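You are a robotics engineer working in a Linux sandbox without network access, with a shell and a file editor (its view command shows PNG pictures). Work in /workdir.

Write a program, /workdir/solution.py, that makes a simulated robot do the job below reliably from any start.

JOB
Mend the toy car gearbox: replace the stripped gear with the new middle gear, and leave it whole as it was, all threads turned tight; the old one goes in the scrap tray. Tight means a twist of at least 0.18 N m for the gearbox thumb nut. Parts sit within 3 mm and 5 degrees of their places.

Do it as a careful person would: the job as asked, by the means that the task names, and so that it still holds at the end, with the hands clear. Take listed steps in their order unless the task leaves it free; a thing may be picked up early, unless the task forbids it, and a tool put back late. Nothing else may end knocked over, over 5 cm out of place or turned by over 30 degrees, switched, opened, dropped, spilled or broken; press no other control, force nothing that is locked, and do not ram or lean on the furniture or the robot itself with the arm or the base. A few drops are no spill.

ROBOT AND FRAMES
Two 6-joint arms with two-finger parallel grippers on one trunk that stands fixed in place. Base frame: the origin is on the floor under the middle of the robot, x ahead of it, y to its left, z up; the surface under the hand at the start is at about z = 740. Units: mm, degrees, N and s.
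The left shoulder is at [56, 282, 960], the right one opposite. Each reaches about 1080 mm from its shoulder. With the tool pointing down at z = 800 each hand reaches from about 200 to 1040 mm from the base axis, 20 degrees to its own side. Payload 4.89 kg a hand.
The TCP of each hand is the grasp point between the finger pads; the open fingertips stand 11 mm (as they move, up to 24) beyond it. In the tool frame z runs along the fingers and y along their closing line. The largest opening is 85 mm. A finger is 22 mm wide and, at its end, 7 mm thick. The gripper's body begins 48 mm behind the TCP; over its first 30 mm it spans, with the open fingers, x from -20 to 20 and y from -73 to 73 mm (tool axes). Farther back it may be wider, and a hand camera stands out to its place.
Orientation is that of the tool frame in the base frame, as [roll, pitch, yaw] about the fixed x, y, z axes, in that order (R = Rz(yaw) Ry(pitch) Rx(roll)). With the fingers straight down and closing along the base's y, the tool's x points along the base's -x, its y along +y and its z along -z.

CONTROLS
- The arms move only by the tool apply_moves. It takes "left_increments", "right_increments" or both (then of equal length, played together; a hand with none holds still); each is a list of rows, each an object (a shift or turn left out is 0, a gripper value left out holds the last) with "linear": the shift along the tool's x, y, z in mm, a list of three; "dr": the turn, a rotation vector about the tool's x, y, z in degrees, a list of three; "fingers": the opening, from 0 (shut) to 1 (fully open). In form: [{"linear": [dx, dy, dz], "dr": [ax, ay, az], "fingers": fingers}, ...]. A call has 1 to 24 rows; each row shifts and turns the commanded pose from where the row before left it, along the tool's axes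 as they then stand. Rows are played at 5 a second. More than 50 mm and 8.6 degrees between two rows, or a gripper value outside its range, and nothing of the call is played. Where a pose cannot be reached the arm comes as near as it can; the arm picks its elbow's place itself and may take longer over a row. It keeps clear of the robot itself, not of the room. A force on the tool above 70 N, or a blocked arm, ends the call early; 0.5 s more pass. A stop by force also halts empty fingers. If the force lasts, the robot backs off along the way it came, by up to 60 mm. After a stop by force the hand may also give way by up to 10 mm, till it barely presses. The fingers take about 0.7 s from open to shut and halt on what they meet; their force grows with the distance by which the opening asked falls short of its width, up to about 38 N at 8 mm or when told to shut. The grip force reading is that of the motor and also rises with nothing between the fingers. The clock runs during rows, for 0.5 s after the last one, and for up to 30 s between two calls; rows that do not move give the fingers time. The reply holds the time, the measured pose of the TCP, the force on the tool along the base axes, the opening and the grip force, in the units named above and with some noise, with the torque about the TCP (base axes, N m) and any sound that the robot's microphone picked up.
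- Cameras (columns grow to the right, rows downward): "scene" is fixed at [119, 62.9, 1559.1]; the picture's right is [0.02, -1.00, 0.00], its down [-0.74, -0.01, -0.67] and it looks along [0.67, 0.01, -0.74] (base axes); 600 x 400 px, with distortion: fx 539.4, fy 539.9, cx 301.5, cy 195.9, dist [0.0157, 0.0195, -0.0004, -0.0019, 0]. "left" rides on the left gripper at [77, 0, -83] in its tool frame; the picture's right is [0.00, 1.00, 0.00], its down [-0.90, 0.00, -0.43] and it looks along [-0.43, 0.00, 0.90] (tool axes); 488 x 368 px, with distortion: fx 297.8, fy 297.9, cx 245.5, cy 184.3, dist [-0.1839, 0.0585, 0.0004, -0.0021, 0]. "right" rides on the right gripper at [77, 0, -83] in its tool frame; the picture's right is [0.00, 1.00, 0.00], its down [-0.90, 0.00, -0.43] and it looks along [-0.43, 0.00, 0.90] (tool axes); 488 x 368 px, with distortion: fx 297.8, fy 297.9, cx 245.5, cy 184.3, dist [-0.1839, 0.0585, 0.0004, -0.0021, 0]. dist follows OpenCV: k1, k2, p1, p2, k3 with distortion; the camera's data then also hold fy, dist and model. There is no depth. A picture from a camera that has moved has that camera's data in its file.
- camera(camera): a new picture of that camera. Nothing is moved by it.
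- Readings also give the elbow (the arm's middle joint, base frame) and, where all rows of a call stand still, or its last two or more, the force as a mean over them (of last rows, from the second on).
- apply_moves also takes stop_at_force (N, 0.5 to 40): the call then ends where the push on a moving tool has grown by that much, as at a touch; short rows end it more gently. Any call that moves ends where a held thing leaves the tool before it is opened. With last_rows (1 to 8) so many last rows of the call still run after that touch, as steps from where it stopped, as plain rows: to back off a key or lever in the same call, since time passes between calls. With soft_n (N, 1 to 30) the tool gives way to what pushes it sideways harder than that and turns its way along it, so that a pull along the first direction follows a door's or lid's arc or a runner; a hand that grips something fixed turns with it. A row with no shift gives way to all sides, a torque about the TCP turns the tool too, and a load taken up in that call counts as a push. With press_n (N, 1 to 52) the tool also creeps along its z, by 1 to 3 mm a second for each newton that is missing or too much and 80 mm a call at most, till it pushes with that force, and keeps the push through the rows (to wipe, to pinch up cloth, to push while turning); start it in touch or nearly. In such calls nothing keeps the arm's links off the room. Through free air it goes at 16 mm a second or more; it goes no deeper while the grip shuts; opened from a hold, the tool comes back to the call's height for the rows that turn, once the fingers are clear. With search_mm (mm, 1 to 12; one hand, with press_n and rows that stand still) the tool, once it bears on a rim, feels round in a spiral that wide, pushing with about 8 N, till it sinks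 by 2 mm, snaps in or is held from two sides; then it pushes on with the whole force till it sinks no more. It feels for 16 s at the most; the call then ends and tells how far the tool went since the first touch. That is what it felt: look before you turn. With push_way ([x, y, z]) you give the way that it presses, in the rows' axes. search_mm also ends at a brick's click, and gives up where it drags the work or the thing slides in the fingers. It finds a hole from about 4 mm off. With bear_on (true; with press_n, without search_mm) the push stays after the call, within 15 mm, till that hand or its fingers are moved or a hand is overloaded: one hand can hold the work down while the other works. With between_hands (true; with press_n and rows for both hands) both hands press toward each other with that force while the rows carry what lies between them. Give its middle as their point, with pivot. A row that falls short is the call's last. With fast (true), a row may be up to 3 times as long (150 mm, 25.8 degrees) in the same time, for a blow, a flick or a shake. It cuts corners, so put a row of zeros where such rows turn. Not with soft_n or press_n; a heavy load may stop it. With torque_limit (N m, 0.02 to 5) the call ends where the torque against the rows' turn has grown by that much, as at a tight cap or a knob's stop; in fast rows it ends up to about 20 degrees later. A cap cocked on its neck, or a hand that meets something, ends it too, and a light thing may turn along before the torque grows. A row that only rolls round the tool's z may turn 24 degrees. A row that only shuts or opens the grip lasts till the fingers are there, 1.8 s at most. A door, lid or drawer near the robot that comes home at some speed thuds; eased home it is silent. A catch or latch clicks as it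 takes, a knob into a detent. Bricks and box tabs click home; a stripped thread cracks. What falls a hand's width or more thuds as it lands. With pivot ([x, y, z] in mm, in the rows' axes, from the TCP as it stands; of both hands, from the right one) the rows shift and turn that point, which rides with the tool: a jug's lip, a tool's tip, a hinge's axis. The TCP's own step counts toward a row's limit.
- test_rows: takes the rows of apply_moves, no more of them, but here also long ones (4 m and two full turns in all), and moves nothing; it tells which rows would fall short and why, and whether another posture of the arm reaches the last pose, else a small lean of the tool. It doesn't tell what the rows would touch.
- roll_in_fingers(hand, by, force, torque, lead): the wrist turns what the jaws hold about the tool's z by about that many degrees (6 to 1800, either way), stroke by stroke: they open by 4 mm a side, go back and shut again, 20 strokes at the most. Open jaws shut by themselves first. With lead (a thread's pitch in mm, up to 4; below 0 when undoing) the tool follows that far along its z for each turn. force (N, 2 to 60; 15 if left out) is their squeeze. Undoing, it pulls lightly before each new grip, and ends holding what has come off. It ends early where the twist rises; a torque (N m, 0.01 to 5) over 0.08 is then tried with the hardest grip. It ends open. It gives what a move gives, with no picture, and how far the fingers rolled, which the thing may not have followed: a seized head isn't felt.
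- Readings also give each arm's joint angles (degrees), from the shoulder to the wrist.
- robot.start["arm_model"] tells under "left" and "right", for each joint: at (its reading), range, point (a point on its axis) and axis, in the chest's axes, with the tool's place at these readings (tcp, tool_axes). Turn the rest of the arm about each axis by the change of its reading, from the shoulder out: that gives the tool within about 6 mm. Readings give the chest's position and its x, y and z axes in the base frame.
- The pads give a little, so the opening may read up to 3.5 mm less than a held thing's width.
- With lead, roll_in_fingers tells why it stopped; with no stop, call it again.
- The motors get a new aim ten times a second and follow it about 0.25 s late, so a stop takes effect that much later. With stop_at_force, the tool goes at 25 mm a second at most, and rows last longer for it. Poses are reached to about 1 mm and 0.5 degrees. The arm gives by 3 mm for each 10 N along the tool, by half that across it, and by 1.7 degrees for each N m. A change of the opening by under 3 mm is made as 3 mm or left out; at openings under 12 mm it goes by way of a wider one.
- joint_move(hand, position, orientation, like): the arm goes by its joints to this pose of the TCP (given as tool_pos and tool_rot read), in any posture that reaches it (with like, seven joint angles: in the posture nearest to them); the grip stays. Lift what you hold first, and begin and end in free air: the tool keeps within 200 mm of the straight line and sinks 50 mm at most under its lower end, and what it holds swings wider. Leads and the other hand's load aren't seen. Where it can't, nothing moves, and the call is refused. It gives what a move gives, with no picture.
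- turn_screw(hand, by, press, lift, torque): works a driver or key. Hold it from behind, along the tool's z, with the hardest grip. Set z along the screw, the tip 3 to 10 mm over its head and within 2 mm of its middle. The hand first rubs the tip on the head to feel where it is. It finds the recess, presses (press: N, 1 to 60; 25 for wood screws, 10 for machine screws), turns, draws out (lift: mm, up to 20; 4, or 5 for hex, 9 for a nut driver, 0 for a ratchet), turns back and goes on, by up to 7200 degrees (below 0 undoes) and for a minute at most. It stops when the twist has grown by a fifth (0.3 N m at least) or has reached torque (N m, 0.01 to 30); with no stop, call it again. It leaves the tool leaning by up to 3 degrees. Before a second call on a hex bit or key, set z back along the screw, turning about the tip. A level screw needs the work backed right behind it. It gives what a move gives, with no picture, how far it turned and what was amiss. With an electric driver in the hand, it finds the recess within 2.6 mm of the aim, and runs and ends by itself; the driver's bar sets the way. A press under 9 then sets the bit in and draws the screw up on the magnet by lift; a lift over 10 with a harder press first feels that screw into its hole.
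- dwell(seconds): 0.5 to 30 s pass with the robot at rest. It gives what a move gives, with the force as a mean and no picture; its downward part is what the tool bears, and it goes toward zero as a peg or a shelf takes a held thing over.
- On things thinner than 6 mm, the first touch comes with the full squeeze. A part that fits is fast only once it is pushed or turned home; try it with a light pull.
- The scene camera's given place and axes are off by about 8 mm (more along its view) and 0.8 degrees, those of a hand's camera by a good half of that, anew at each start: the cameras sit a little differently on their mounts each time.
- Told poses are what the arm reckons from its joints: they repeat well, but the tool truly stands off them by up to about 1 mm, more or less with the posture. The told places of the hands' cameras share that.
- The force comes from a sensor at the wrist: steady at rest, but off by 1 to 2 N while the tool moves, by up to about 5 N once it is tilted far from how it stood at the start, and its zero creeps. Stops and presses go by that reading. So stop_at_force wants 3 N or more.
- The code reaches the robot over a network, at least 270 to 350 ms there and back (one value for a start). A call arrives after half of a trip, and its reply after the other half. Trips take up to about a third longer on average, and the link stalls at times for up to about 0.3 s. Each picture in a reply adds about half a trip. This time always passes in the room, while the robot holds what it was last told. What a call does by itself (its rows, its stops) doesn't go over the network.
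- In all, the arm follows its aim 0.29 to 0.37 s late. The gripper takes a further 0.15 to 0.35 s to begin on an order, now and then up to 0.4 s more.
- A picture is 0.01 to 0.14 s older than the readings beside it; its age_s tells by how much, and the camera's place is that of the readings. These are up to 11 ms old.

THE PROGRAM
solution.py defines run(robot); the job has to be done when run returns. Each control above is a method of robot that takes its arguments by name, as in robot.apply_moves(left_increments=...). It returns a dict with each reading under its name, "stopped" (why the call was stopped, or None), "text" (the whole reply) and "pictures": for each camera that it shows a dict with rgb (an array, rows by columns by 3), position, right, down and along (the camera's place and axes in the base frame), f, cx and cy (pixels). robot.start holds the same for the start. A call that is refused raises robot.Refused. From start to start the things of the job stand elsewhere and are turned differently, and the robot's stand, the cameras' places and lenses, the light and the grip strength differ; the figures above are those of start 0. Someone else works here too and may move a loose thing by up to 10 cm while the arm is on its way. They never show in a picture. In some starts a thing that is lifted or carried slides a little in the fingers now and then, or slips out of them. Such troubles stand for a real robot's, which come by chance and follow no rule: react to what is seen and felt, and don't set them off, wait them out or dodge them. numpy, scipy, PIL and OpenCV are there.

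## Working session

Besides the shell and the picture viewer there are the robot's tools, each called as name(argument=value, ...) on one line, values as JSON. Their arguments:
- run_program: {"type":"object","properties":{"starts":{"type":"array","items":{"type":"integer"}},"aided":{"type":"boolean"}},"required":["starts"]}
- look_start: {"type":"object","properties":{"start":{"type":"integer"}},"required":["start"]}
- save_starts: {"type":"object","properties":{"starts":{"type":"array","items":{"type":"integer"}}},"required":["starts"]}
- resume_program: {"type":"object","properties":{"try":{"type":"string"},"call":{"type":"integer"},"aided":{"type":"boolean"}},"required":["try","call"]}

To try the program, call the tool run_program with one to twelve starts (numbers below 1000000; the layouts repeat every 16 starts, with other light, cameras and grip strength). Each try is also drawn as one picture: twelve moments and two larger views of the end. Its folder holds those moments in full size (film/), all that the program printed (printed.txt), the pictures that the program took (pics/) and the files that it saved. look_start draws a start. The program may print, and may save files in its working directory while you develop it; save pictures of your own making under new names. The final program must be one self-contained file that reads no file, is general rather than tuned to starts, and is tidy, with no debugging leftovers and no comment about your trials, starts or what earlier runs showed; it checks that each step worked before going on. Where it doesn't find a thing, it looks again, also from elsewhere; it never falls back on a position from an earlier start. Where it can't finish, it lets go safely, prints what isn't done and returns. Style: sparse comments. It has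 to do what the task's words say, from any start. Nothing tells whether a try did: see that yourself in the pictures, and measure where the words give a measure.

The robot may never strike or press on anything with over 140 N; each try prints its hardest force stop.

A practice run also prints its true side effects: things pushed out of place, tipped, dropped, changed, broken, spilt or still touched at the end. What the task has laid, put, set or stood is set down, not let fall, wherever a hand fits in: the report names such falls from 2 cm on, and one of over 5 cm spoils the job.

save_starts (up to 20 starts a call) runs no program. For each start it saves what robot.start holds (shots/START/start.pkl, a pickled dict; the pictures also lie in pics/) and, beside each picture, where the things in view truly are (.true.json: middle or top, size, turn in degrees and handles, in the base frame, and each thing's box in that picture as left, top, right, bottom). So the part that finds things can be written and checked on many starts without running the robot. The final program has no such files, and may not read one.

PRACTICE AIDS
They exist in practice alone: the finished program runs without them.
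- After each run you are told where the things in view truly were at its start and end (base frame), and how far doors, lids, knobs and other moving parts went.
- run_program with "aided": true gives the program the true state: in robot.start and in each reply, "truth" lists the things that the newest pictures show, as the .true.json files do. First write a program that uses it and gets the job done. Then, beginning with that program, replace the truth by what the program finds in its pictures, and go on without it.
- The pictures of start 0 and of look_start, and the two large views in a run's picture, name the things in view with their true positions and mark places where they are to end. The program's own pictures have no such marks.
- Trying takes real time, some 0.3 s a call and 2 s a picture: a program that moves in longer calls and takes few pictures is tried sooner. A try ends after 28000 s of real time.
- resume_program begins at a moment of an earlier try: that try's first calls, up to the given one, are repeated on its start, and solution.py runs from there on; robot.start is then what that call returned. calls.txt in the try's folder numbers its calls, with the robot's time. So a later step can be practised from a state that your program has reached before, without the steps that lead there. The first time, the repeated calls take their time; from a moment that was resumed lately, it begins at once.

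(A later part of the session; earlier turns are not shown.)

```bash
cd /workdir && cat src/c_view.py src/d_models.py src/e_fit.py src/f_bench.py
```

```text
# ---------------------------------------------------------------- pictures

WOOD = np.array([195.0, 160.0, 117.0])
SHADES = dict(dark=(-1.5, 0, 1.3), white=(0, 0.3, 0.7), yellow=(0, 1, -1), red=(1, -1, 0), blue=(-0.7, 0, 0.7),
              grey=(-1, 0, 1), khaki=(-2.5, 4, 0))


def finger_links(gap):
    """Corners of the fingers' links in the tool's frame."""
    tip, inner = 24.5 - 13.5 * (gap / FULL_GAP) ** 2.6, gap / 2
    links = [[(11, inner, tip), (11, inner + 8, tip), (11, inner, tip - 40), (11, inner + 11, tip - 40)],
             [(13, inner, tip - 38), (13, inner + 16, tip - 38), (14, inner, tip - 60), (14, inner + 28, tip - 52)],
             [(15, inner + 10, tip - 48), (15, inner + 26, tip - 48), (15, 70, -58), (15, 10, -60)]]
    return [np.array([(sx * x, side * y, z) for x, y, z in link for sx in (-1, 1)]) for link in links for side in (-1, 1)]


def ramp(value, low, high):
    return np.clip((value - low) / (high - low), 0, 1)


class View:
    """A hand camera's picture, with its colours balanced on the table's wood and the fingers masked out."""

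    def __init__(self, hand, picture):
        self.hand = hand
        u, _, v = np.linalg.svd(np.array([picture['right'], picture['down'], picture['along']], float).T)
        self.told = np.array(picture['position'], float), u @ v
        self.focal = np.array([picture['f'], picture.get('fy', picture['f'])], float)
        self.middle = np.array([picture['cx'], picture['cy']], float)
        self.dist = np.array(picture.get('dist', np.zeros(5)), float)
        self.tool = hand.pose
        rgb = cv2.GaussianBlur(np.asarray(picture['rgb'], np.float32), (0, 0), 0.6) + 4
        self.clear = np.ones(rgb.shape[:2], np.uint8)
        for link in finger_links(hand.gap):
            self.hide(self.tool.place(link), 3 if hand.calibrated else 16)
        r, g, b = np.log(rgb).transpose(2, 0, 1)
        wood = (self.clear > 0) & (abs(r - g - 0.2) < 0.13) & (abs(g - b - 0.32) < 0.13) & (g > 4.3)
        self.rgb = rgb * (WOOD / np.median(rgb[wood], 0)).astype(np.float32) if wood.mean() > 0.03 else rgb
        self.colours = self.classify(self.rgb)
        self.shades = {name: self.rgb @ np.float32(mix) for name, mix in SHADES.items()}

    def hide(self, corners, margin):
        hull = cv2.convexHull(np.clip(self.project(corners, widest=np.inf), -2000, 2000).round().astype(np.int32))
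        cv2.fillConvexPoly(self.clear, hull, 0)
        cv2.polylines(self.clear, [hull], True, 0, 2 * margin)

    @staticmethod
    def classify(rgb):
        r, g, b = np.log(rgb).transpose(2, 0, 1)
        warm, light = r - b, rgb.sum(2) / WOOD.sum()
        plain = ramp(abs(warm), 0.34, 0.2)
        red, yellow = ramp(r - g, 0.4, 0.6), ramp(g - b, 0.5, 0.66) * ramp(r - g, 0.42, 0.3)
        wood = ramp(warm, 0.2, 0.32) * ramp(r - g, 0.02, 0.1) * ramp(light, 0.35, 0.5) * (1 - red) * (1 - yellow)
        colours = dict(red=red, yellow=yellow, wood=wood, plain=plain, blue=ramp(warm, -0.3, -0.5),
                       khaki=ramp(0.47 * (g - b) - (r - g), -0.02, 0.02) * ramp(warm, 0.2, 0.35) * (1 - yellow),
                       white=plain * ramp(light, 0.8, 1.1), paper=plain * ramp(light, 0.6, 0.9),
                       dark=ramp(light, 0.75, 0.55) * ramp(abs(warm), 0.6, 0.4))
        return {name: image.astype(np.float32) for name, image in colours.items()}

    def camera(self, nudge=0.0):
        centre, axes = self.told
        mount = self.hand.mount + nudge
        return centre + axes @ mount[:3], axes @ turned(mount[3:])

    def project(self, points, nudge=0.0, widest=2.5):
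        centre, axes = self.camera(nudge)
        local = (points - centre) @ axes
        x, y = np.moveaxis(local[..., :2] / np.maximum(local[..., 2:], 1.0), -1, 0)
        outside = x * x + y * y > widest
        k1, k2, p1, p2, k3 = self.dist
        r2 = np.minimum(x * x + y * y, 2.5)
        k = 1 + r2 * (k1 + r2 * (k2 + r2 * k3))
        bent = np.stack([x * k + 2 * p1 * x * y + p2 * (r2 + 2 * x * x),
                         y * k + p1 * (r2 + 2 * y * y) + 2 * p2 * x * y], -1)
        return np.where(outside[..., None], -1e4, bent * self.focal + self.middle)

    def sample(self, image, pixels):
        """The image's values at the pixels, and which of them show the scene."""
        where = np.moveaxis(pixels[..., ::-1], -1, 0)
        return ndimage.map_coordinates(image, where, order=1), ndimage.map_coordinates(self.clear, where, order=0) > 0


# ---------------------------------------------------------------- what the things look like

@dataclass
class Edge:
    """An outline that runs anticlockwise round something that is strong in one shade."""
    points: np.ndarray
    tangents: np.ndarray
    shade: str
    top: float
    bottom: float

    @staticmethod
    def along(corners, shade, top, bottom=None, spacing=1.5):
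        ring = np.vstack([corners, corners[:1]])
        run = np.r_[0, np.cumsum(apart(ring[1:], ring[:-1]))]
        marks = np.linspace(0, run[-1], int(round(run[-1] / spacing)), endpoint=False)
        before, points, after = (np.stack([np.interp(marks + d, run, c, period=run[-1]) for c in ring.T], -1)
                                 for d in (-0.3, 0, 0.3))
        return Edge(points, (after - before) / apart(after, before)[:, None], shade, top, top if bottom is None else bottom)

    def seen_from(self, eye):
        """Points and tangents of the silhouette: a wall that faces the eye ends at its bottom."""
        d = eye[:2] - self.points
        facing = d[:, 0] * self.tangents[:, 1] > d[:, 1] * self.tangents[:, 0]
        return at(self.points, np.where(facing, self.bottom, self.top)), at(self.tangents, 0)


@dataclass
class Model:
    edges: list
    patches: list  # (colour, weight, height, points): where a colour is expected; weight < 0 where it is not
    period: float = 360.0  # the turn after which it looks the same; 0 if it is round
    motor: tuple = ()  # heights at which the motor hides what is behind it


def circle(radius, centre=(0, 0), n=24):
    return np.array(centre) + radius * way(np.arange(n) * 360 / n)


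def oblong(length, width, corner=0.1):
    return np.vstack([np.array([sx * (length / 2 - corner), sy * (width / 2 - corner)]) + corner * way(np.arange(0, 91, 15) + 90 * k)
                      for k, (sx, sy) in enumerate([(1, 1), (-1, 1), (-1, -1), (1, -1)])])


def border(length, width, spacing):
    return Edge.along(oblong(length, width), '', 0, spacing=spacing).points


def grid(xs, ys):
    return np.stack(np.meshgrid(xs, ys, indexing='ij'), -1).reshape(-1, 2)


def toothed(count, flank, phase=0.0):
    """A gear's outline; flank holds (radius, half width) from root to tip."""
    side = [(r, np.degrees(half / r)) for r, half in flank]
    tooth = [(r, -a) for r, a in side] + side[::-1]
    return np.array([r * way(a + phase + 360 * k / count) for k in range(count) for r, a in tooth])


STUDS = np.array([[0, 40.0], [0, -40.0]])
FIRST_PIN, MIDDLE_PIN, DRIVE_PIN, MOTOR = (np.array([x, 0.0]) for x in (-25, 13, 51, -63))
WHEEL_FLANK = [(25.5, 1.9), (28, 1.3), (30, 0.5)]
PINION_FLANK = [(7.5, 1.3), (10, 1.3), (12, 0.4)]
TOOTH = 360 / 28


def wheel(shade):
    return Edge.along(toothed(28, WHEEL_FLANK), shade, 8)


def pinion(shade):
    return Edge.along(toothed(10, PINION_FLANK, phase=18), shade, 20)


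def bore(shade, top, centre=(0, 0), radius=3.0):
    return Edge.along(circle(radius, centre)[::-1], shade, top, spacing=0.8)


def nut_edges(top, centre=(0, 0)):
    return [Edge.along(circle(12.3, centre), 'yellow', top), bore('yellow', top, centre)]


def case(top):
    return Edge.along(oblong(178, 104, 4), 'dark', top, 0, spacing=2.5)


def rings(*radii):
    return np.vstack([circle(radius, n=16) for radius in radii])


def gear_patches(colour):
    return [(colour, 1, 4, rings(16, 23, 27)), (colour, -1, 4, rings(32, 36))]


def case_patches(top):
    return [('dark', 1, top, grid([-82, -35, 25, 82], [-45, -30, 30, 45])), ('dark', -1, top, border(192, 118, 25))]


HUB = ('red', 1, 55, circle(7, DRIVE_PIN, 6))
CLOSED_BOX = Model([case(45), *nut_edges(62, STUDS[0]), *nut_edges(62, STUDS[1])],
                   [('yellow', 1.5, 58, np.vstack([circle(7, stud, 5) for stud in STUDS])), HUB, *case_patches(45)],
                   motor=(55, 70, 85, 99))
COVERED_BOX = Model([case(45), bore('red', 56, DRIVE_PIN)], [HUB, *case_patches(45)], motor=CLOSED_BOX.motor)
OPEN_BOX = Model([case(6)], [('blue', 1, 16, FIRST_PIN + 20 * way(np.arange(90, 271, 20))), *case_patches(6)])
COVER = Model([case(39), *(bore('white', 39, stud, 3.5) for stud in STUDS)],
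              [('dark', 1, 39, grid([-20, 20, 70], [-15, 15])), *case_patches(39)], motor=(49, 64, 79, 93))
NUT = Model(nut_edges(17), [('yellow', 1, 10, rings(7, 11)), ('yellow', -1, 10, rings(16, 20))], 0)
NEW_GEAR, OLD_GEAR = (Model([wheel(c), pinion(c), bore(c, 20)], gear_patches(c), 180) for c in ('white', 'khaki'))
DRIVE_GEAR = Model([wheel('red'), bore('red', 28)], gear_patches('red'), TOOTH)
TRAY = Model([Edge.along(oblong(105, 130, 10), 'grey', 22, spacing=3)],
             [('plain', 1, 20, border(88, 113, 20)), ('white', -0.3, 4, border(60, 80, 40)),
              ('wood', 1.5, 14, border(126, 151, 18))], 180)
FAR_GEAR = Model([], [('white', 1, 8, rings(17, 23)), ('white', -1, 8, rings(37)), ('wood', 1, 4, rings(40))])
FAR_BOX = Model([], [('yellow', 1.5, 58, STUDS), ('red', 1, 53, DRIVE_PIN[None]), ('dark', 1, 45, grid([-28, 25, 75], [-25, 25])),
                     ('dark', -1, 22, border(215, 140, 25))])
LEAFLET_HEIGHT, LEAFLET_LEAN, LEAFLET_WIDTH = 265.0, 0.51, 420.0
LEAFLET = Model([], [(colour, weight, z, grid(xs, [(z or -24) * LEAFLET_LEAN])) for colour, weight, z, xs in (
    ('wood', 1, 0, np.linspace(-200, 200, 13)), ('paper', 1, 12, np.linspace(-200, 200, 14)), ('paper', -0.3, 12, [-224, 224]),
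    ('dark', 1, 60, [-175, -150, -125, 35, 55, 80, 125, 150, 180]), ('paper', 0.6, 104, np.linspace(-200, 200, 10)),
    ('blue', 0.3, 184, [-60, -35]), ('red', 0.3, 180, [140, 165]))])


# ---------------------------------------------------------------- finding things

def colour_map(views, colour, points):
    """From -1 (not this colour) to 1 at each point; near 0 where no view shows it."""
    total, count = 0.0, 0.2
    for view in views:
        value, seen = view.sample(view.colours[colour], view.project(points))
        total, count = total + (2 * value - 1) * seen, count + seen
    return total / count


def search(views, model, middle, span, cell, yaws, z=TABLE, allowed=None):
    """The flat pose within span of middle whose patches match best, and its score (1 at most)."""
    n = np.ceil(np.broadcast_to(span, 2) / cell).astype(int)
    pad = int(max(apart(points, (0, 0)).max() for *_, points in model.patches) / cell) + 2
    cells = np.stack(np.meshgrid(*(middle[k] + cell * np.arange(-n[k] - pad, n[k] + pad + 1) for k in (0, 1)), indexing='ij'), -1)
    maps = {key: colour_map(views, key[0], at(cells, z + key[1])).astype(np.float32)
            for key in {(colour, height) for colour, _, height, _ in model.patches}}
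    places = cells[pad:-pad, pad:-pad]
    barred = 0 if allowed is None else 9 * ~allowed[cells_of(places)]
    found = None, -np.inf
    for yaw in yaws:
        score = np.zeros(places.shape[:2], np.float32)
        for colour, weight, height, points in model.patches:
            for i, j in np.round(points @ turned(UP * yaw)[:2, :2].T / cell).astype(int) + pad:
                score += maps[colour, height][i:i + score.shape[0], j:j + score.shape[1]] * (weight / len(points))
        score = ndimage.uniform_filter(score, 3) / sum(abs(patch[1]) for patch in model.patches) - barred
        peak = np.unravel_index(score.argmax(), score.shape)
        if score[peak] > found[1]:
            found = Pose.flat(places[peak], yaw, z), float(score[peak])
    return found


def nudged(pose, change, frame=None):
    """The pose shifted along and turned about the axes of frame, which by default stands upright at its origin."""
    frame = frame or Pose(pose.origin, np.eye(3))
    local, turn = frame.inverse() @ pose, turned(change[..., 3:6])
    return Pose(frame.place(change[..., :3] + turn @ local.origin), frame.axes @ turn @ local.axes)


def spread(x=0, y=0, z=0, roll=0, pitch=0, yaw=0):
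    """All combinations of these changes."""
    return np.stack(np.meshgrid(x, y, z, roll, pitch, yaw), -1).reshape(-1, 6).astype(float)


def steps(half, step):
    return np.arange(-half, half + 1e-6, step)


def best(measure, views, model, pose, changes, frame=None):
    """Of the changed poses, the one that does best by the measure, and its score."""
    poses = nudged(pose, changes, frame)
    scores = measure(views, model, pose, poses)
    return Pose(poses.origin[scores.argmax()], poses.axes[scores.argmax()]), scores.max()


def likeness(views, model, _, poses):
    """How well the patches match."""
    return sum(weight * colour_map(views, colour, poses.place(at(points, height))).mean(1)
               for colour, weight, height, points in model.patches) / sum(abs(patch[1]) for patch in model.patches)


def contrast(views, model, middle, poses):
    """How strongly the outline stands out, for poses near the middle one."""
    scores = 0.0
    for view in views:
        for shade, points, tangents in outline(view, model, middle):
            outward = across(view, middle, points, tangents)[1] * 1.3
            pixels = view.project(poses.place(points))
            (inside, a), (outside, b) = (view.sample(view.shades[shade], pixels + k * outward) for k in (-1, 1))
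            scores = scores + (np.tanh((inside - outside) / 25) * a * b).sum(1)
    return scores


def outline(view, model, pose):
    eye = pose.inverse().place(view.camera()[0])
    found = []
    for edge in model.edges:
        points, tangents = edge.seen_from(eye)
        shown = np.ones(len(points), bool)
        for height in model.motor:
            sight = points + (eye - points) * ((height - points[:, 2:]) / (eye[2] - points[:, 2:]))
            shown &= apart(sight, MOTOR) > 21
        found.append((edge.shade, points[shown], tangents[shown]))
    return found


def across(view, pose, points, tangents):
    """Pixels of outline points and the outward directions there."""
    pixels = view.project(pose.place(points))
    dx, dy = (view.project(pose.place(points + 0.2 * tangents)) - pixels).T
    return pixels, np.stack([-dy, dx], -1) / np.maximum(np.hypot(dx, dy), 1e-9)[:, None]


def edges_near(view, model, pose, reach):
    """For each visible outline point: the point, its outward direction, the pixel of its edge and that edge's weight."""
    offsets = np.arange(-reach - 1.5, reach + 1.6, 0.5)
    found = []
    for shade, points, tangents in outline(view, model, pose):
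        pixels, outward = across(view, pose, points, tangents)
        values, seen = view.sample(view.shades[shade], pixels[:, None] + outward[:, None] * offsets[:, None])
        drop = values[:, :-4] - values[:, 4:]
        peak = (drop * np.exp(-0.5 * (offsets[2:-2] / reach) ** 2))[:, 1:-1].argmax(1) + 1
        a, b, c = (drop[np.arange(len(drop)), peak + k] for k in (-1, 0, 1))
        offset = offsets[peak + 2] + 0.5 * np.clip((a - c) / np.minimum(2 * (a - 2 * b + c), -1e-6), -1, 1)
        parts = points, outward, pixels + outward * offset[:, None], ramp(b, 4, 22)
        found.append([part[seen.all(1)] for part in parts])
    return [np.concatenate(parts) for parts in zip(*found)]


def fit(views, model, pose, freedom=(20, 20, 0, 0, 0, 20), frame=None, reaches=(2.5, 2), mount=(0,) * 6):
    """Pull the model's outline onto the pictures' edges. freedom and mount tell how far the pose and the camera's mount
    may be off. Returns the pose and the share of the visible outline that fits, in the direction where that is least."""
    sigma = np.array([*freedom, *mount], float)
    free, x = np.flatnonzero(sigma), np.zeros(12)
    hand, given, share = views[0].hand, views[0].hand.mount, 0.0
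    for reach in reaches:
        found = [edges_near(view, model, nudged(pose, x, frame), reach) for view in views]
        strength = np.concatenate([f[3] for f in found])
        if len(strength) < 20:
            return pose, 0.0

        def misses(x):
            moved, nudge = nudged(pose, x, frame), given + x[6:] - hand.mount
            return np.concatenate([((view.project(moved.place(points), nudge) - pixels) * outward).sum(1)
                                   for view, (points, outward, pixels, _) in zip(views, found)])

        slopes = np.stack([(misses(x + 0.01 * np.eye(12)[k]) - misses(x)) / 0.01 for k in free], 1)
        for scale in (reach, reach / 2, reach / 4):
            miss = misses(x)
            weighted = slopes.T * (0.3 * strength / (1 + (miss / scale) ** 2) ** 2)
            x[free] -= np.linalg.solve(weighted @ slopes + np.diag(sigma[free] ** -2), weighted @ miss + x[free] / sigma[free] ** 2)
        shifts, good = slopes[:, :2], strength * (abs(misses(x)) < 1.1)
        share = np.linalg.eigvals(np.linalg.solve(shifts.T @ shifts + np.eye(2), shifts.T * good @ shifts)).real.min()
        hand.mount = given + x[6:]
    return nudged(pose, x, frame), float(share)


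def refine(views, model, pose):
    """Fit a level pose that is known to a few mm."""
    if model.edges[0].shade in ('dark', 'grey'):
        return fit(views, model, pose, reaches=(8, 5, 3, 2))
    spins = steps(TOOTH / 2, TOOTH / 8) if model.period else 0
    pose = best(contrast, views, model, pose, spread(steps(3, 0.75), steps(3, 0.75), yaw=spins))[0]
    if model.period > TOOTH:
        pose = fit(views, model, pose, reaches=(2,))[0]
        pose = best(contrast, views, model, pose, spread(yaw=np.arange(-7, 7) * TOOTH))[0]
    return fit(views, model, pose, (20, 20, 0, 0, 0, 20 if model.period else 0))


def tumble(views, model, pose):
    """Let a level pose rise, sink and lean till the patches match best."""
    five = steps(2, 1)
    changes = spread(2 * five, 2 * five, 4 * five, 9 * five, 9 * five, steps(4, 4) if model.period == 360 else 0)
    for scale in (1, 1, 0.5, 0.25):
        pose, score = best(likeness, views, model, pose, changes * scale)
    return pose, score

# ---------------------------------------------------------------- the table and what stands on it

@dataclass(eq=False)
class Part:
    name: str
    model: Model
    blocks: list  # (outline, height) of its bulk; the first is its footprint
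    handle: tuple = (0, 0, 0)  # where the TCP goes, in its own frame
    width: float = 0.0  # between the pads
    opening: float = FULL_GAP
    turns: tuple = (0,)  # the tool's yaws, against its own, at which it is taken
    pose: Pose = None
    grip: Pose = None  # its pose in the tool's frame while it is held
    seat: np.ndarray = None  # its place in the gearbox
    seated: bool = False
    astray: bool = False  # not known to lie level where pose says
    undone: float = 0.0  # a nut's turn from its seat

    @property
    def footprint(self):
        outline = self.blocks[0][0]
        return np.vstack([Edge.along(outline * k, '', 0, spacing=8).points for k in (1, 0.75, 0.5, 0.25)])

    @property
    def corners(self):
        return np.vstack([at(outline, z) for outline, height in self.blocks[:1] for z in (0, height)])

    def grip_at(self, turn):
        return Pose(np.array(self.handle, float), down(turn)).inverse()


CELL = 4.0
CELLS = np.stack(np.meshgrid(np.arange(100, 1200, CELL), np.arange(-700, 700, CELL), indexing='ij'), -1)
CLUTTER_HEIGHT = 80.0
CAMERA_AND_BODY = np.vstack([at(grid([55, 78, 100], [-22, 0, 22]), -58), at(grid([-20, 20], [-73, -45, 0, 45, 73]), -48),
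                             at(grid([-65], [-25, 25]), -85), at(circle(48, n=12), -90)])


def cells_of(points):
    index = np.round((points[..., :2] - CELLS[0, 0]) / CELL).astype(int)
    return tuple(np.moveaxis(np.clip(index, 0, np.array(CELLS.shape[:2]) - 1), -1, 0))


def covered(pose, outline, margin=0.0):
    mask = np.zeros(CELLS.shape[:2], np.uint8)
    cv2.fillConvexPoly(mask, np.stack(cells_of(pose.place(at(outline, 0)))[::-1], -1).astype(np.int32), 1)
    return ndimage.distance_transform_edt(mask == 0) * CELL <= margin if margin else mask > 0


class Bench:
    """Where the table is bare and how high things stand on it."""

    def __init__(self, views, parts, leaflet):
        self.parts = parts
        wood, seen = np.zeros((2, *CELLS.shape[:2]))
        for view in views:
            value, shown = view.sample(view.colours['wood'], view.project(at(CELLS, TABLE)))
            wood, seen = wood + value * shown, seen + shown
        movable = np.any([covered(part.pose, part.blocks[0][0], 18) for part in parts if part.pose], 0)
        self.bare = (wood > 0.45 * seen) | movable
        self.fixed = np.where((wood > 0.7) | movable, TABLE, TABLE + CLUTTER_HEIGHT)
        if leaflet:
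            x, y, _ = np.moveaxis(leaflet.inverse().place(at(CELLS, TABLE)), -1, 0)
            under = (abs(x) < LEAFLET_WIDTH / 2 + 14) & (y > -10) & (y < 205)
            self.fixed[under] = TABLE + np.minimum((y[under] + 10) / LEAFLET_LEAN, LEAFLET_HEIGHT)
            self.bare &= ~under

    def standing(self, without=()):
        return [part for part in self.parts if part.pose and not part.grip and part not in without]

    def heights(self, without=()):
        heights = self.fixed.copy()
        for part in self.standing(without):
            for outline, height in part.blocks:
                mask = covered(part.pose, outline)
                heights[mask] = np.maximum(heights[mask], part.pose.origin[2] + height)
        return ndimage.maximum_filter(heights, 3)

    def lowest(self, hand, stops, gaps, without=()):
        """For each (point, yaw), the TCP height at which hand, arm or load would touch something."""
        heights = self.heights(without)
        shape = [CAMERA_AND_BODY, *(link for gap in np.atleast_1d(gaps) for link in finger_links(gap))]
        if hand.load:
            shape.append(hand.load.grip.place(at(hand.load.footprint, 0)))
        shape, lows = np.vstack(shape), []
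        for point, yaw in stops:
            tool = hand.pose_at(point, yaw)
            points = np.vstack([tool.place(shape), hand.underside(tool)[1]])
            lows.append(point[2] + (heights[cells_of(points)] - points[:, 2]).max())
        return np.array(lows)

    def reach_limits(self, hand):
        """How far out the hand can go in each direction before its elbow sinks onto something tall."""
        tops, limits = ndimage.maximum_filter(self.fixed, 5), []
        for direction in DIRECTIONS:
            for radius in range(924, 700, -6):
                upper = hand.underside(Pose(at(hand.base + radius * way(direction), TABLE + 30), down(0)))[0]
                if (upper[:, 2] - tops[cells_of(upper)]).min() > 12:
                    break
            limits.append(radius)
        return ndimage.minimum_filter1d(limits, 3)

    def room(self, without=()):
        """Distance from each cell to the nearest thing or edge."""
        free = self.bare.copy()
        for part in self.standing(without):
            free &= ~covered(part.pose, part.blocks[0][0])
        return ndimage.distance_transform_edt(free) * CELL

    def places_for(self, part):
        """The cells where the part can be, leaving out where its twin is."""
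        places = self.bare.copy()
        for other in self.standing([part]):
            if other.model is part.model:
                places &= apart(CELLS, other.pose.origin) > 16
        return places
```

```bash
cd /workdir && cat src/y_hooks.py src/z_debug.py dev/after.sh dev/brief.py dev/build.sh; ls runs | tail -15; ls runs/024_start10; cat runs/024_start10/printed.txt | head -40
```

```text
# ======== development hooks (not part of the final program)
import random
INJECT = @INJECT@
def _p(p): return '(%.1f %.1f %.1f y%.1f t%.1f)' % (*p.origin, p.yaw, p.tilt) if p is not None else None
_names = {id(v): k for k, v in list(globals().items()) if isinstance(v, Model)}
def _hook(name, show):
    f = globals()[name]
    def g(*a, **k):
        r = f(*a, **k); SPY.note('   ', name, show(a, k, r)); return r
    globals()[name] = g
_hook('fit', lambda a, k, r: '%s %s -> %s share %.2f' % (_names.get(id(a[1])), _p(a[2]), _p(r[0]), r[1]))
_hook('search', lambda a, k, r: '%s -> %s score %.2f' % (_names.get(id(a[1])), _p(r[0]), r[1]))
_hook('tumble', lambda a, k, r: '%s %s -> %s score %.2f' % (_names.get(id(a[1])), _p(a[2]), _p(r[0]), r[1]))
def _method(name):
    f = getattr(Job, name)
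    def g(self, *a, **k):
        tag = name + ' ' + ' '.join(getattr(x, 'name', '') for x in a if hasattr(x, 'name'))
        SPY.note('>>', tag); old, SPY.tag = SPY.tag, ('calib' if name == 'calibrate' else tag); SPY.job = self
        try:
            r = f(self, *a, **k)
            if name == 'touch_down': SPY.note('    above %.1f' % r)
            return r
        except (Setback, Trouble) as e:
            if not getattr(e, 'told', 0): SPY.note('!!', name, repr(e)); e.told = 1
            raise
        finally: SPY.tag = old
    setattr(Job, name, g)
for _n in ('survey', 'calibrate', 'look_about', 'inspect', 'take_hold', 'lift', 'set_aside', 'unscrew', 'run_down', 'tighten', 'scrap', 'put_in', 'install', 'let_go', 'touch_down', 'tidy', 'stand_up'):
    if hasattr(Job, _n): _method(_n)
_lk = Hand.look
def _lk2(self):
    v = _lk(self); SPY.shots[-1].update(mount=self.mount.copy(), calibrated=self.calibrated)
    if self.load: SPY.shots[-1].update(held=self.load.name, grip=(self.load.grip.origin.copy(), self.load.grip.axes.copy()))
    if hasattr(SPY, 'job'): SPY.shots[-1].update(parts=[(p.name, p.pose and (p.pose.origin.copy(), p.pose.axes.copy()), p.seated, p.astray) for p in SPY.job.parts])
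    return v
Hand.look = _lk2
_tr = Job.travel
def _tr2(self, hand, *a, **k):
    SPY.carry = hand if hand.load else None
    try: return _tr(self, hand, *a, **k)
    finally: SPY.carry = None
Job.travel = _tr2


# ======== development wrapper (not part of the final program)
import pickle, time, traceback
class _Spy:
    def __init__(s, robot):
        s.r = robot; s.start = robot.start; s.Refused = robot.Refused; s.shots = []; s.last = robot.start; s.n = 0; s.truth = robot.start.get('truth'); s.tag = ''
        s.log = open('log.txt', 'w'); s.carry = None; s.drops = {}; s.rng = random.Random(int(np.sum(robot.start['pictures']['left']['rgb'], dtype=np.int64)) + @SEED@ if robot.start.get('pictures') else 0)
        for c in robot.start.get('pictures') or ():
            s.shots.append(dict(n=0, tag='start', cam=c, pic=robot.start['pictures'][c], truth=robot.start.get('truth'), read={k: v for k, v in robot.start.items() if k not in ('pictures', 'truth', 'text')}))
    def key(s): return id(s.carry.load), s.job.new.seated
    def near_box(s, rows):
        p, r, out = s.carry.aim, s.carry.aim_axes, []
        for k, row in enumerate(rows[:22]):
            p = p + r @ np.array(row.get('linear', [0, 0, 0])); r = r @ turned(np.array(row.get('dr', [0, 0, 0])))
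            x, y, _ = s.job.box.pose.inverse().place((Pose(p, r) @ s.carry.load.grip).origin); m = 60 if s.carry.load.name == 'cover' else 20
            if abs(x) < 89 + m and abs(y) < 52 + m: out.append(k)
        return out or [0]
    def note(s, *a):
        print(*a, file=s.log); s.log.flush()
    def camera(s, camera):
        r = s.r.camera(camera=camera); s.n += 1; s.truth = r.get('truth')
        s.shots.append(dict(n=s.n, tag=s.tag, cam=camera, pic=r['pictures'][camera], truth=r.get('truth'), read={k: v for k, v in s.last.items() if k not in ('pictures', 'truth', 'text')}))
        s.note(s.n, 'camera', camera, ['%s %d %d %d y%d t%d' % (t['name'].replace('gearbox ', '').replace('thumb ', '')[:5], *t['centre'], t['yaw'], t.get('tilt') or 0) for t in (s.truth or []) if 'centre' in t and any(k in t['name'] for k in ('base', 'dle gear', 'ped gear', 've gear', 'nut', 'cover', 'tray'))])
        return r
    def apply_moves(s, **kw):
        h = 'left' if 'left_increments' in kw else 'right'
        rows = kw[h + '_increments']; drop = s.carry and len(rows) > 4 and s.drops.get(s.key(), 0) < 1 and s.rng.random() < INJECT
        if drop:
            k = s.rng.randrange(0, min(len(rows) - 1, 22)) if s.rng.random() < 0.4 else s.rng.choice(s.near_box(rows)); s.drops[s.key()] = 1
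            cut = [dict(x) for x in (rows + [{}] * 4)[:k + 3]]; cut[k]['fingers'] = (s.carry.gap + 4) / 85; kw = {**kw, h + '_increments': cut}
            s.note('## inject', s.carry.load.name, k, len(rows))
        r = s.r.apply_moves(**kw); s.n += 1
        if drop:
            r = dict(s.r.apply_moves(**{h + '_increments': [{'fingers': 0}, {}]})); s.n += 1; r['stopped'] = 'injected drop'
        s.last = r
        j = lambda k: ' '.join(str(v) for v in r[h + k])
        extra = [x for x in r['text'].split('\n') if not x.startswith(('left_', 'right_', 'time', 'chest', 'left joints', 'right joints', 'stopped'))]
        s.note(s.n, h[0].upper(), r['time'], len(kw[h + '_increments']), 'P', j('_tool_pos'), 'R', j('_tool_rot'), 'F', j('_mean force' if h + '_mean force' in r else '_wrist_force'), 'T', j('_ft_torque'), 'gap', r[h + '_finger_gap'], r[h + '_grasp_force'], (r['stopped'] or '')[:260], extra or '')
        return r
    def __getattr__(s, k): return getattr(s.r, k)
_run = run
def run(robot):
    spy = _Spy(robot); globals()['SPY'] = spy
    try: _run(spy)
    except Exception: traceback.print_exc(); print(traceback.format_exc())
    finally: pickle.dump(spy.shots, open('shots.pkl', 'wb'))
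#!/bin/bash
# after.sh RUN PATTERN NTH COUNT: condensed log after the nth match
f=/workdir/runs/$1/log.txt; n=$(grep -n "$2" $f | sed -n "${3:-1}p" | cut -d: -f1)
sed -n "$n,$((n+${4:-60}))p" $f | grep -v "^    search\|>> touch_down" | sed -E "s/stopped in row [0-9]+ \(\w+ hand\): /STOP /; s/; the commanded pose.*//; s/the force on the tool changed by as much as was asked/touch/; s/ T [-0-9. ]+ gap/ gap/; s/, 'scrap[^']*'//" | cut -c1-${5:-230}
import sys,glob,re
for d in sorted(glob.glob('/workdir/runs/%s_start*'%sys.argv[1]),key=lambda d:int(d.split('start')[1])):
    L=open(d+'/log.txt').read().split('\n'); out=[]
    for i,l in enumerate(L):
        if l.startswith('!!') or l.startswith('>> look_about') or l.startswith('>> recover'): out.append('%d:%s'%(i+1,l[:90]))
    T=[];f=0
    for l in L:
        if l.startswith('>>'): f=l.startswith('>> tighten'); T+=['|'] if f else []
        elif f and re.match(r'\d+ [LR] \S+ 2 P',l): T.append(l.split(' T ')[1].split()[2])
    print(d.split('/')[-1],' '.join(T)); [print('    ',o) for o in out[:14]]
#!/bin/bash
# build.sh final | build.sh [inject probability] [seed]
cd /workdir/src
if [ "$1" = final ]; then cat [a-x]_*.py > ../solution.py; else cat [a-z]_*.py | sed "s/@INJECT@/${1:-0}/; s/@SEED@/${2:-0}/" > ../solution.py; fi
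cd ..; python3 -c "import solution" && wc -l solution.py
023_start3
023_start5
023_start9
024_start0
024_start1
024_start10
024_start13
024_start15
024_start2
024_start3
024_start4
024_start5
024_start6
024_start7
024_start8
calls.txt
film
film.png
log.txt
pics
printed.txt
shots.pkl
solution.py
the cover slipped out of the fingers; trying again
the stripped gear slipped out of the fingers; trying again
the stripped gear slipped out of the fingers; trying again
the right arm was stopped on its way; trying again
the cover has tilted in the fingers; trying again
the thumb nut slipped out of the fingers; trying again
the thumb nut slipped out of the fingers; trying again
the fingers did not get hold of the thumb nut; trying again
the thumb nut does not lie level; trying again
Stopped: no room to turn the thumb nut. Not done: screw the thumb nut tight; screw the thumb nut tight.
```

```bash
cd /workdir && grep -n '^!!\|^##' runs/024_start10/log.txt; n=$(grep -n 'was stopped on its way' runs/024_start10/log.txt | head -1 | cut -d: -f1); sed -n "$((n-32)),$((n+25))p" runs/024_start10/log.txt | grep -v "^    search" | cut -c1-330
```

```text
146:## inject cover 6 24
148:!! set_aside Setback('the cover slipped out of the fingers')
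231:!! scrap Setback('the stripped gear slipped out of the fingers')
296:## inject stripped gear 0 24
298:!! scrap Setback('the stripped gear slipped out of the fingers')
482:## inject cover 2 24
484:!! put_in Setback('the right arm was stopped on its way')
570:!! put_in Setback('the cover has tilted in the fingers')
687:!! put_in Setback('the thumb nut slipped out of the fingers')
720:## inject thumb nut 14 24
722:!! put_in Setback('the thumb nut slipped out of the fingers')
755:!! take_hold Setback('the fingers did not get hold of the thumb nut')
824:!! take_hold Setback('the thumb nut does not lie level')
896:!! run_down Trouble('no room to turn the thumb nut')
>> take_hold right cover
267 R 679.6 19 P 653.2 179.9 873.4 R -180.0 -0.1 -141.1 F 0.7 -0.5 0.3 T 0.05 0.1 0.01 gap 58.4 0.1  
268 camera right ['base 731 -5 766 y152 t0', 'middl 720 1 768 y10 t0', 'drive 686 19 782 y-118 t0', 'cover 678 168 786 y-140 t0', 'nut 731 107 748 y-85 t0', 'nut 684 -100 748 y-87 t0', 'scrap 495 -28 751 y-135 t0']
    fit COVER (616.5 152.3 740.0 y-150.0 t0.0) -> (617.2 145.8 740.0 y-151.5 t0.0) share 0.00
    fit COVER (604.5 140.3 740.0 y-141.0 t0.0) -> (605.9 138.6 740.0 y-140.4 t0.0) share 0.00
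>> look_about right cover
269 R 685.0 18 P 604.9 140.2 901.2 R 180.0 0.0 -24.1 F 1.1 0.1 0.6 T -0.01 0.16 -0.01 gap 85.3 0.0  
270 camera right ['base 731 -5 766 y152 t0', 'middl 720 1 768 y10 t0', 'drive 686 19 782 y-118 t0', 'cover 678 168 786 y-140 t0', 'nut 731 107 748 y-85 t0', 'nut 684 -100 748 y-87 t0', 'strip 495 -28 754 y-177 t0', 'scrap 495 -28 751 y-135 t0']
271 R 690.0 18 P 604.7 140.2 901.1 R 180.0 0.2 -143.9 F 0.3 0.6 -0.1 T -0.08 0.06 0.01 gap 85.3 0.0  
272 camera right ['base 731 -5 766 y152 t0', 'middl 720 1 768 y10 t0', 'drive 686 19 782 y-118 t0', 'cover 678 168 786 y-140 t0', 'nut 731 107 748 y-85 t0', 'nut 684 -100 748 y-87 t0', 'scrap 495 -28 751 y-135 t0']
273 R 695.2 19 P 604.6 140.3 901.2 R 180.0 0.1 96.1 F 0.3 -0.3 0.2 T 0.04 0.05 -0.01 gap 85.3 0.0  
274 camera right ['base 731 -5 766 y152 t0', 'middl 720 1 768 y10 t0', 'drive 686 19 782 y-118 t0', 'cover 678 168 786 y-140 t0', 'nut 731 107 748 y-85 t0', 'nut 684 -100 748 y-87 t0', 'strip 495 -28 754 y-177 t0', 'scrap 495 -28 751 y-135 t0']
    fit COVER (674.5 168.3 740.0 y-141.0 t0.0) -> (678.4 167.9 740.0 y-140.5 t0.0) share 0.83
    fit COVER (604.5 140.3 740.0 y-141.0 t0.0) -> (608.8 136.3 740.0 y-149.4 t0.0) share 0.00
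275 R 701.0 19 P 726.7 208.1 874.5 R -179.8 2.1 -140.4 F -0.1 0.3 -0.1 T -0.05 -0.01 0.01 gap 58.4 0.0  
276 camera right ['base 731 -5 766 y152 t0', 'middl 720 1 768 y10 t0', 'drive 686 19 782 y-118 t0', 'cover 678 168 786 y-140 t0', 'nut 731 107 748 y-85 t0', 'nut 684 -100 748 y-87 t0', 'scrap 495 -28 751 y-135 t0']
    fit COVER (676.4 169.9 740.0 y-140.5 t0.0) -> (677.6 167.8 740.0 y-140.5 t0.0) share 0.97
    fit COVER (678.4 167.9 740.0 y-140.5 t0.0) -> (677.6 167.8 740.0 y-140.5 t0.0) share 0.97
277 R 703.2 4 P 726.4 208.0 854.3 R -179.7 1.0 -140.5 F 0.44 -0.73 0.62 T 0.14 0.09 0.02 gap 58.4 0.0  
278 R 705.7 8 P 726.3 208.1 826.1 R 179.8 0.5 -140.5 F 0.38 0.36 0.56 T -0.04 0.08 0.01 gap 58.4 0.1  
279 R 707.2 2 P 726.0 207.1 826.6 R 179.8 0.0 -140.5 F 0.2 0.1 0.9 T -0.02 0.03 0.01 gap 58.4 0.1  
280 R 708.5 2 P 726.6 208.3 826.0 R 179.8 0.0 -140.5 F 0.3 -0.5 0.2 T 0.06 0.04 -0.01 gap 58.4 0.1  
281 R 709.8 2 P 726.4 206.9 826.6 R 179.8 0.0 -140.5 F 0.6 0.1 0.3 T -0.01 0.1 0.0 gap 58.4 0.0  
282 R 712.2 7 P 726.6 207.2 812.2 R 179.8 0.0 -140.5 F 0.69 -0.57 0.4 T 0.05 0.12 0.01 gap 58.4 0.1  
283 R 714.1 3 P 726.2 207.7 812.4 R 180.0 0.0 -140.5 F 0.2 -0.22 0.42 T 0.14 0.08 0.0 gap 36.8 36.5  
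>> lift right cover
284 R 715.6 3 P 726.8 207.8 824.0 R 180.0 0.2 -140.5 F 0.5 -0.2 -3.0 T 0.07 0.02 -0.01 gap 36.8 37.0  
## inject cover 2 24
286 R 719.3 5 P 735.3 172.5 840.6 R 179.8 -0.1 -150.2 F 0.25 0.35 0.01 T 0.16 0.0 -0.01 gap 36.8 36.7 injected drop 
!! put_in Setback('the right arm was stopped on its way')
>> tidy 
>> set_aside right
287 R 722.4 9 P 677.0 195.6 839.0 R -179.8 1.0 -149.9 F 4.9 -3.4 21.5 T 0.32 0.08 -0.11 gap 36.8 36.3  
>> touch_down right
288 R 723.8 18 P 676.5 195.7 839.0 R -179.8 0.9 -149.9 F 0.1 -0.4 0.5 T 0.19 0.16 0.02 gap 36.8 37.2 stopped in row 3 (right hand): the force on the tool changed by as much as was asked; the commanded pose now lies on the row's line, as far along as the tool got 
    above 25.6
289 R 725.1 2 P 677.1 196.1 853.5 R -179.7 0.6 -149.9 F 0.7 -0.6 -3.1 T 0.12 0.04 -0.01 gap 36.8 37.2  
290 R 731.2 24 P 671.6 -41.2 882.1 R 179.8 0.6 174.1 F 0.3 -0.1 -3.5 T 0.08 -0.03 0.01 gap 36.8 36.9  
291 R 735.5 17 P 672.8 -192.8 843.2 R -179.1 1.5 150.7 F 5.2 8.0 36.1 T -1.1 0.2 0.04 gap 44.1 36.4  
>> touch_down right
292 R 736.9 20 P 673.4 -193.6 843.9 R -178.5 1.7 150.4 F -0.2 1.3 3.8 T -0.21 0.14 0.01 gap 43.7 37.1 stopped in row 3 (right hand): the force on the tool changed by as much as was asked; the commanded pose now lies on the row's line, as far along as the tool got 
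    above 29.7
293 R 738.3 2 P 673.4 -193.3 856.7 R -179.1 0.9 150.3 F 0.4 -0.4 -1.4 T -0.06 0.21 -0.03 gap 39.3 36.2  
294 R 744.3 24 P 785.9 9.7 873.8 R 179.4 0.8 81.5 F 0.2 -0.6 -2.6 T 0.02 0.03 0.0 gap 37.2 36.9  
295 R 747.0 9 P 820.4 68.7 830.8 R 179.2 0.3 60.5 F -0.2 -2.8 12.5 T -0.05 0.38 0.18 gap 36.8 37.1  
>> touch_down right
296 R 748.3 14 P 820.5 69.0 830.8 R 179.3 0.3 60.5 F 0.3 -0.3 -2.5 T 0.04 -0.01 0.0 gap 36.3 36.8 stopped in row 2 (right hand): the force on the tool changed by as much as was asked; the commanded pose now lies on the row's line, as far along as the tool got 
    above 18.1
>> let_go right
297 R 750.4 3 P 820.0 69.5 830.1 R 179.3 0.3 60.5 F 0.15 -0.45 -0.18 T 0.07 0.0 0.0 gap 58.0 0.1  
298 R 752.1 4 P 819.9 70.0 873.0 R 179.7 0.1 60.5 F 0.9 0.0 -0.9 T 0.01 0.14 -0.01 gap 58.0 0.1  
>> inspect right gearbox
299 R 756.1 15 P 732.0 -4.5 874.0 R -179.8 0.1 151.5 F 1.0 0.1 0.1 T -0.03 0.14 -0.01 gap 85.3 0.0  
300 camera right ['base 711 -271 766 y-168 t0', 'middl 699 -273 768 y51 t0', 'drive 661 -281 782 y-77 t0', 'cover 841 122 786 y67 t0', 'nut 735 100 748 y-80 t0', 'nut 724 -335 748 y14 t0', 'scrap 496 -32 751 y-138 t0']
```

View /workdir/runs/024_start10/film.png

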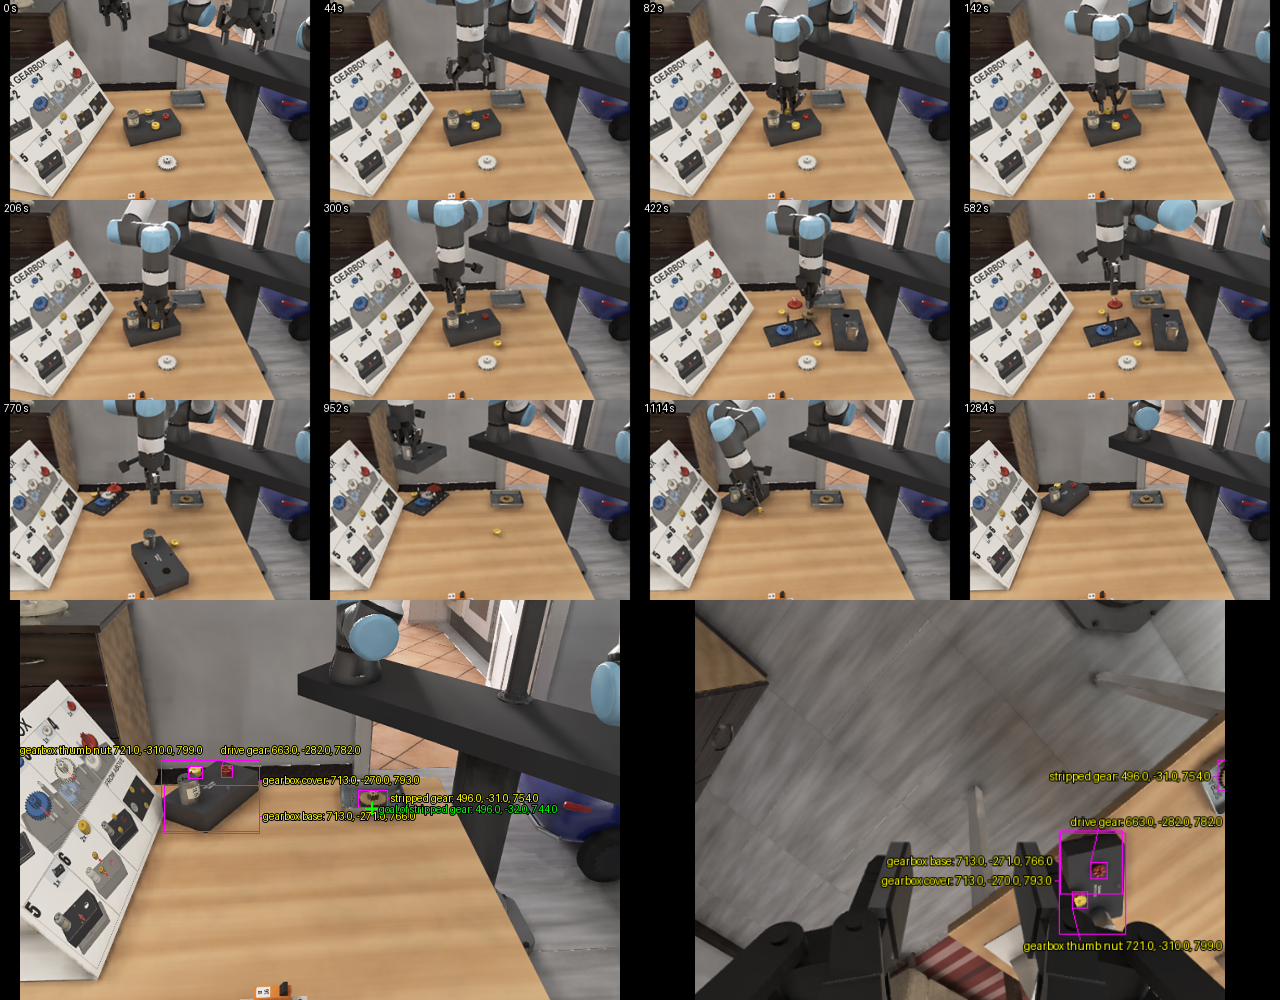

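```bash
cd /workdir && for s in 15 7 3 2 0 5; do echo "== $s"; grep -n '^!!\|^##' runs/024_start$s/log.txt | cut -c1-110; done; echo; echo natural slips; for d in runs/0*_start*; do [ -f $d/log.txt ] && awk -v d=$d '/^## inject/{inj=NR} /slipped out/{ if (NR-inj>3) print d, NR, $0}' $d/log.txt | cut -c1-120; done
```

```text
== 15
126:## inject thumb nut 1 15
128:!! set_aside Setback('the thumb nut slipped out of the fingers')
224:## inject drive gear 6 14
226:!! set_aside Setback('the drive gear slipped out of the fingers')
279:!! take_hold Setback('the drive gear does not lie level')
330:!! take_hold Setback('the drive gear does not lie level')
381:!! take_hold Setback('the drive gear does not lie level')
462:!! take_hold Setback('the drive gear does not lie level')
== 7
166:## inject drive gear 10 14
168:!! set_aside Setback('the drive gear slipped out of the fingers')
404:## inject thumb nut 5 10
406:!! put_in Setback('the thumb nut slipped out of the fingers')
450:!! take_hold Setback('the fingers did not get hold of the thumb nut')
483:!! take_hold Setback('the fingers did not get hold of the thumb nut')
511:!! take_hold Setback('the fingers did not get hold of the thumb nut')
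539:!! take_hold Setback('the fingers did not get hold of the thumb nut')
567:!! take_hold Setback('the fingers did not get hold of the thumb nut')
595:!! take_hold Setback('the fingers did not get hold of the thumb nut')
623:!! take_hold Setback('the fingers did not get hold of the thumb nut')
651:!! take_hold Setback('the fingers did not get hold of the thumb nut')
== 3
193:## inject stripped gear 2 24
195:!! scrap Setback('the stripped gear slipped out of the fingers')
227:!! take_hold Setback('the fingers did not get hold of the stripped gear')
259:!! take_hold Setback('the fingers did not get hold of the stripped gear')
291:!! take_hold Setback('the fingers did not get hold of the stripped gear')
326:!! take_hold Setback('the fingers did not get hold of the stripped gear')
361:!! take_hold Setback('the fingers did not get hold of the stripped gear')
396:!! take_hold Setback('the fingers did not get hold of the stripped gear')
428:!! take_hold Setback('the fingers did not get hold of the stripped gear')
463:!! take_hold Setback('the fingers did not get hold of the stripped gear')
== 2
242:## inject new gear 17 24
244:!! put_in Setback('the new gear slipped out of the fingers')
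320:## inject drive gear 3 14
322:!! put_in Setback('the drive gear slipped out of the fingers')
395:## inject cover 6 18
397:!! put_in Setback('the cover slipped out of the fingers')
551:## inject thumb nut 12 16
553:!! put_in Setback('the thumb nut slipped out of the fingers')
597:!! take_hold Setback('the fingers did not get hold of the thumb nut')
== 0
75:## inject thumb nut 8 18
77:!! set_aside Setback('the thumb nut slipped out of the fingers')
184:## inject cover 11 24
186:!! set_aside Setback('the cover slipped out of the fingers')
245:## inject drive gear 7 20
247:!! set_aside Setback('the drive gear slipped out of the fingers')
306:## inject stripped gear 19 24
308:!! scrap Setback('the stripped gear slipped out of the fingers')
469:## inject drive gear 16 20
471:!! put_in Setback('the drive gear slipped out of the fingers')
575:## inject cover 13 24
577:!! put_in Setback('the cover slipped out of the fingers')
751:## inject thumb nut 12 13
753:!! put_in Setback('the thumb nut slipped out of the fingers')
== 5
73:## inject thumb nut 2 17
75:!! set_aside Setback('the thumb nut slipped out of the fingers')
161:## inject thumb nut 2 15
163:!! set_aside Setback('the thumb nut slipped out of the fingers')
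227:## inject cover 13 20
229:!! set_aside Setback('the cover slipped out of the fingers')
286:## inject stripped gear 21 24
288:!! scrap Setback('the stripped gear slipped out of the fingers')
427:## inject cover 6 16
429:!! put_in Setback('the cover slipped out of the fingers')

natural slips
runs/017_start2 320 !! put_in Dropped('the cover slipped out of the fingers')
runs/017_start2 323 !! set_aside Dropped('the cover slipped out of the fingers')
runs/020_start4 126 !! touch_down Dropped('the thumb nut slipped out of the fingers')
runs/020_start4 127 !! set_aside Dropped('the thumb nut slipped out of the fingers')
runs/024_start10 231 !! scrap Setback('the stripped gear slipped out of the fingers')
runs/024_start10 687 !! put_in Setback('the thumb nut slipped out of the fingers')
```

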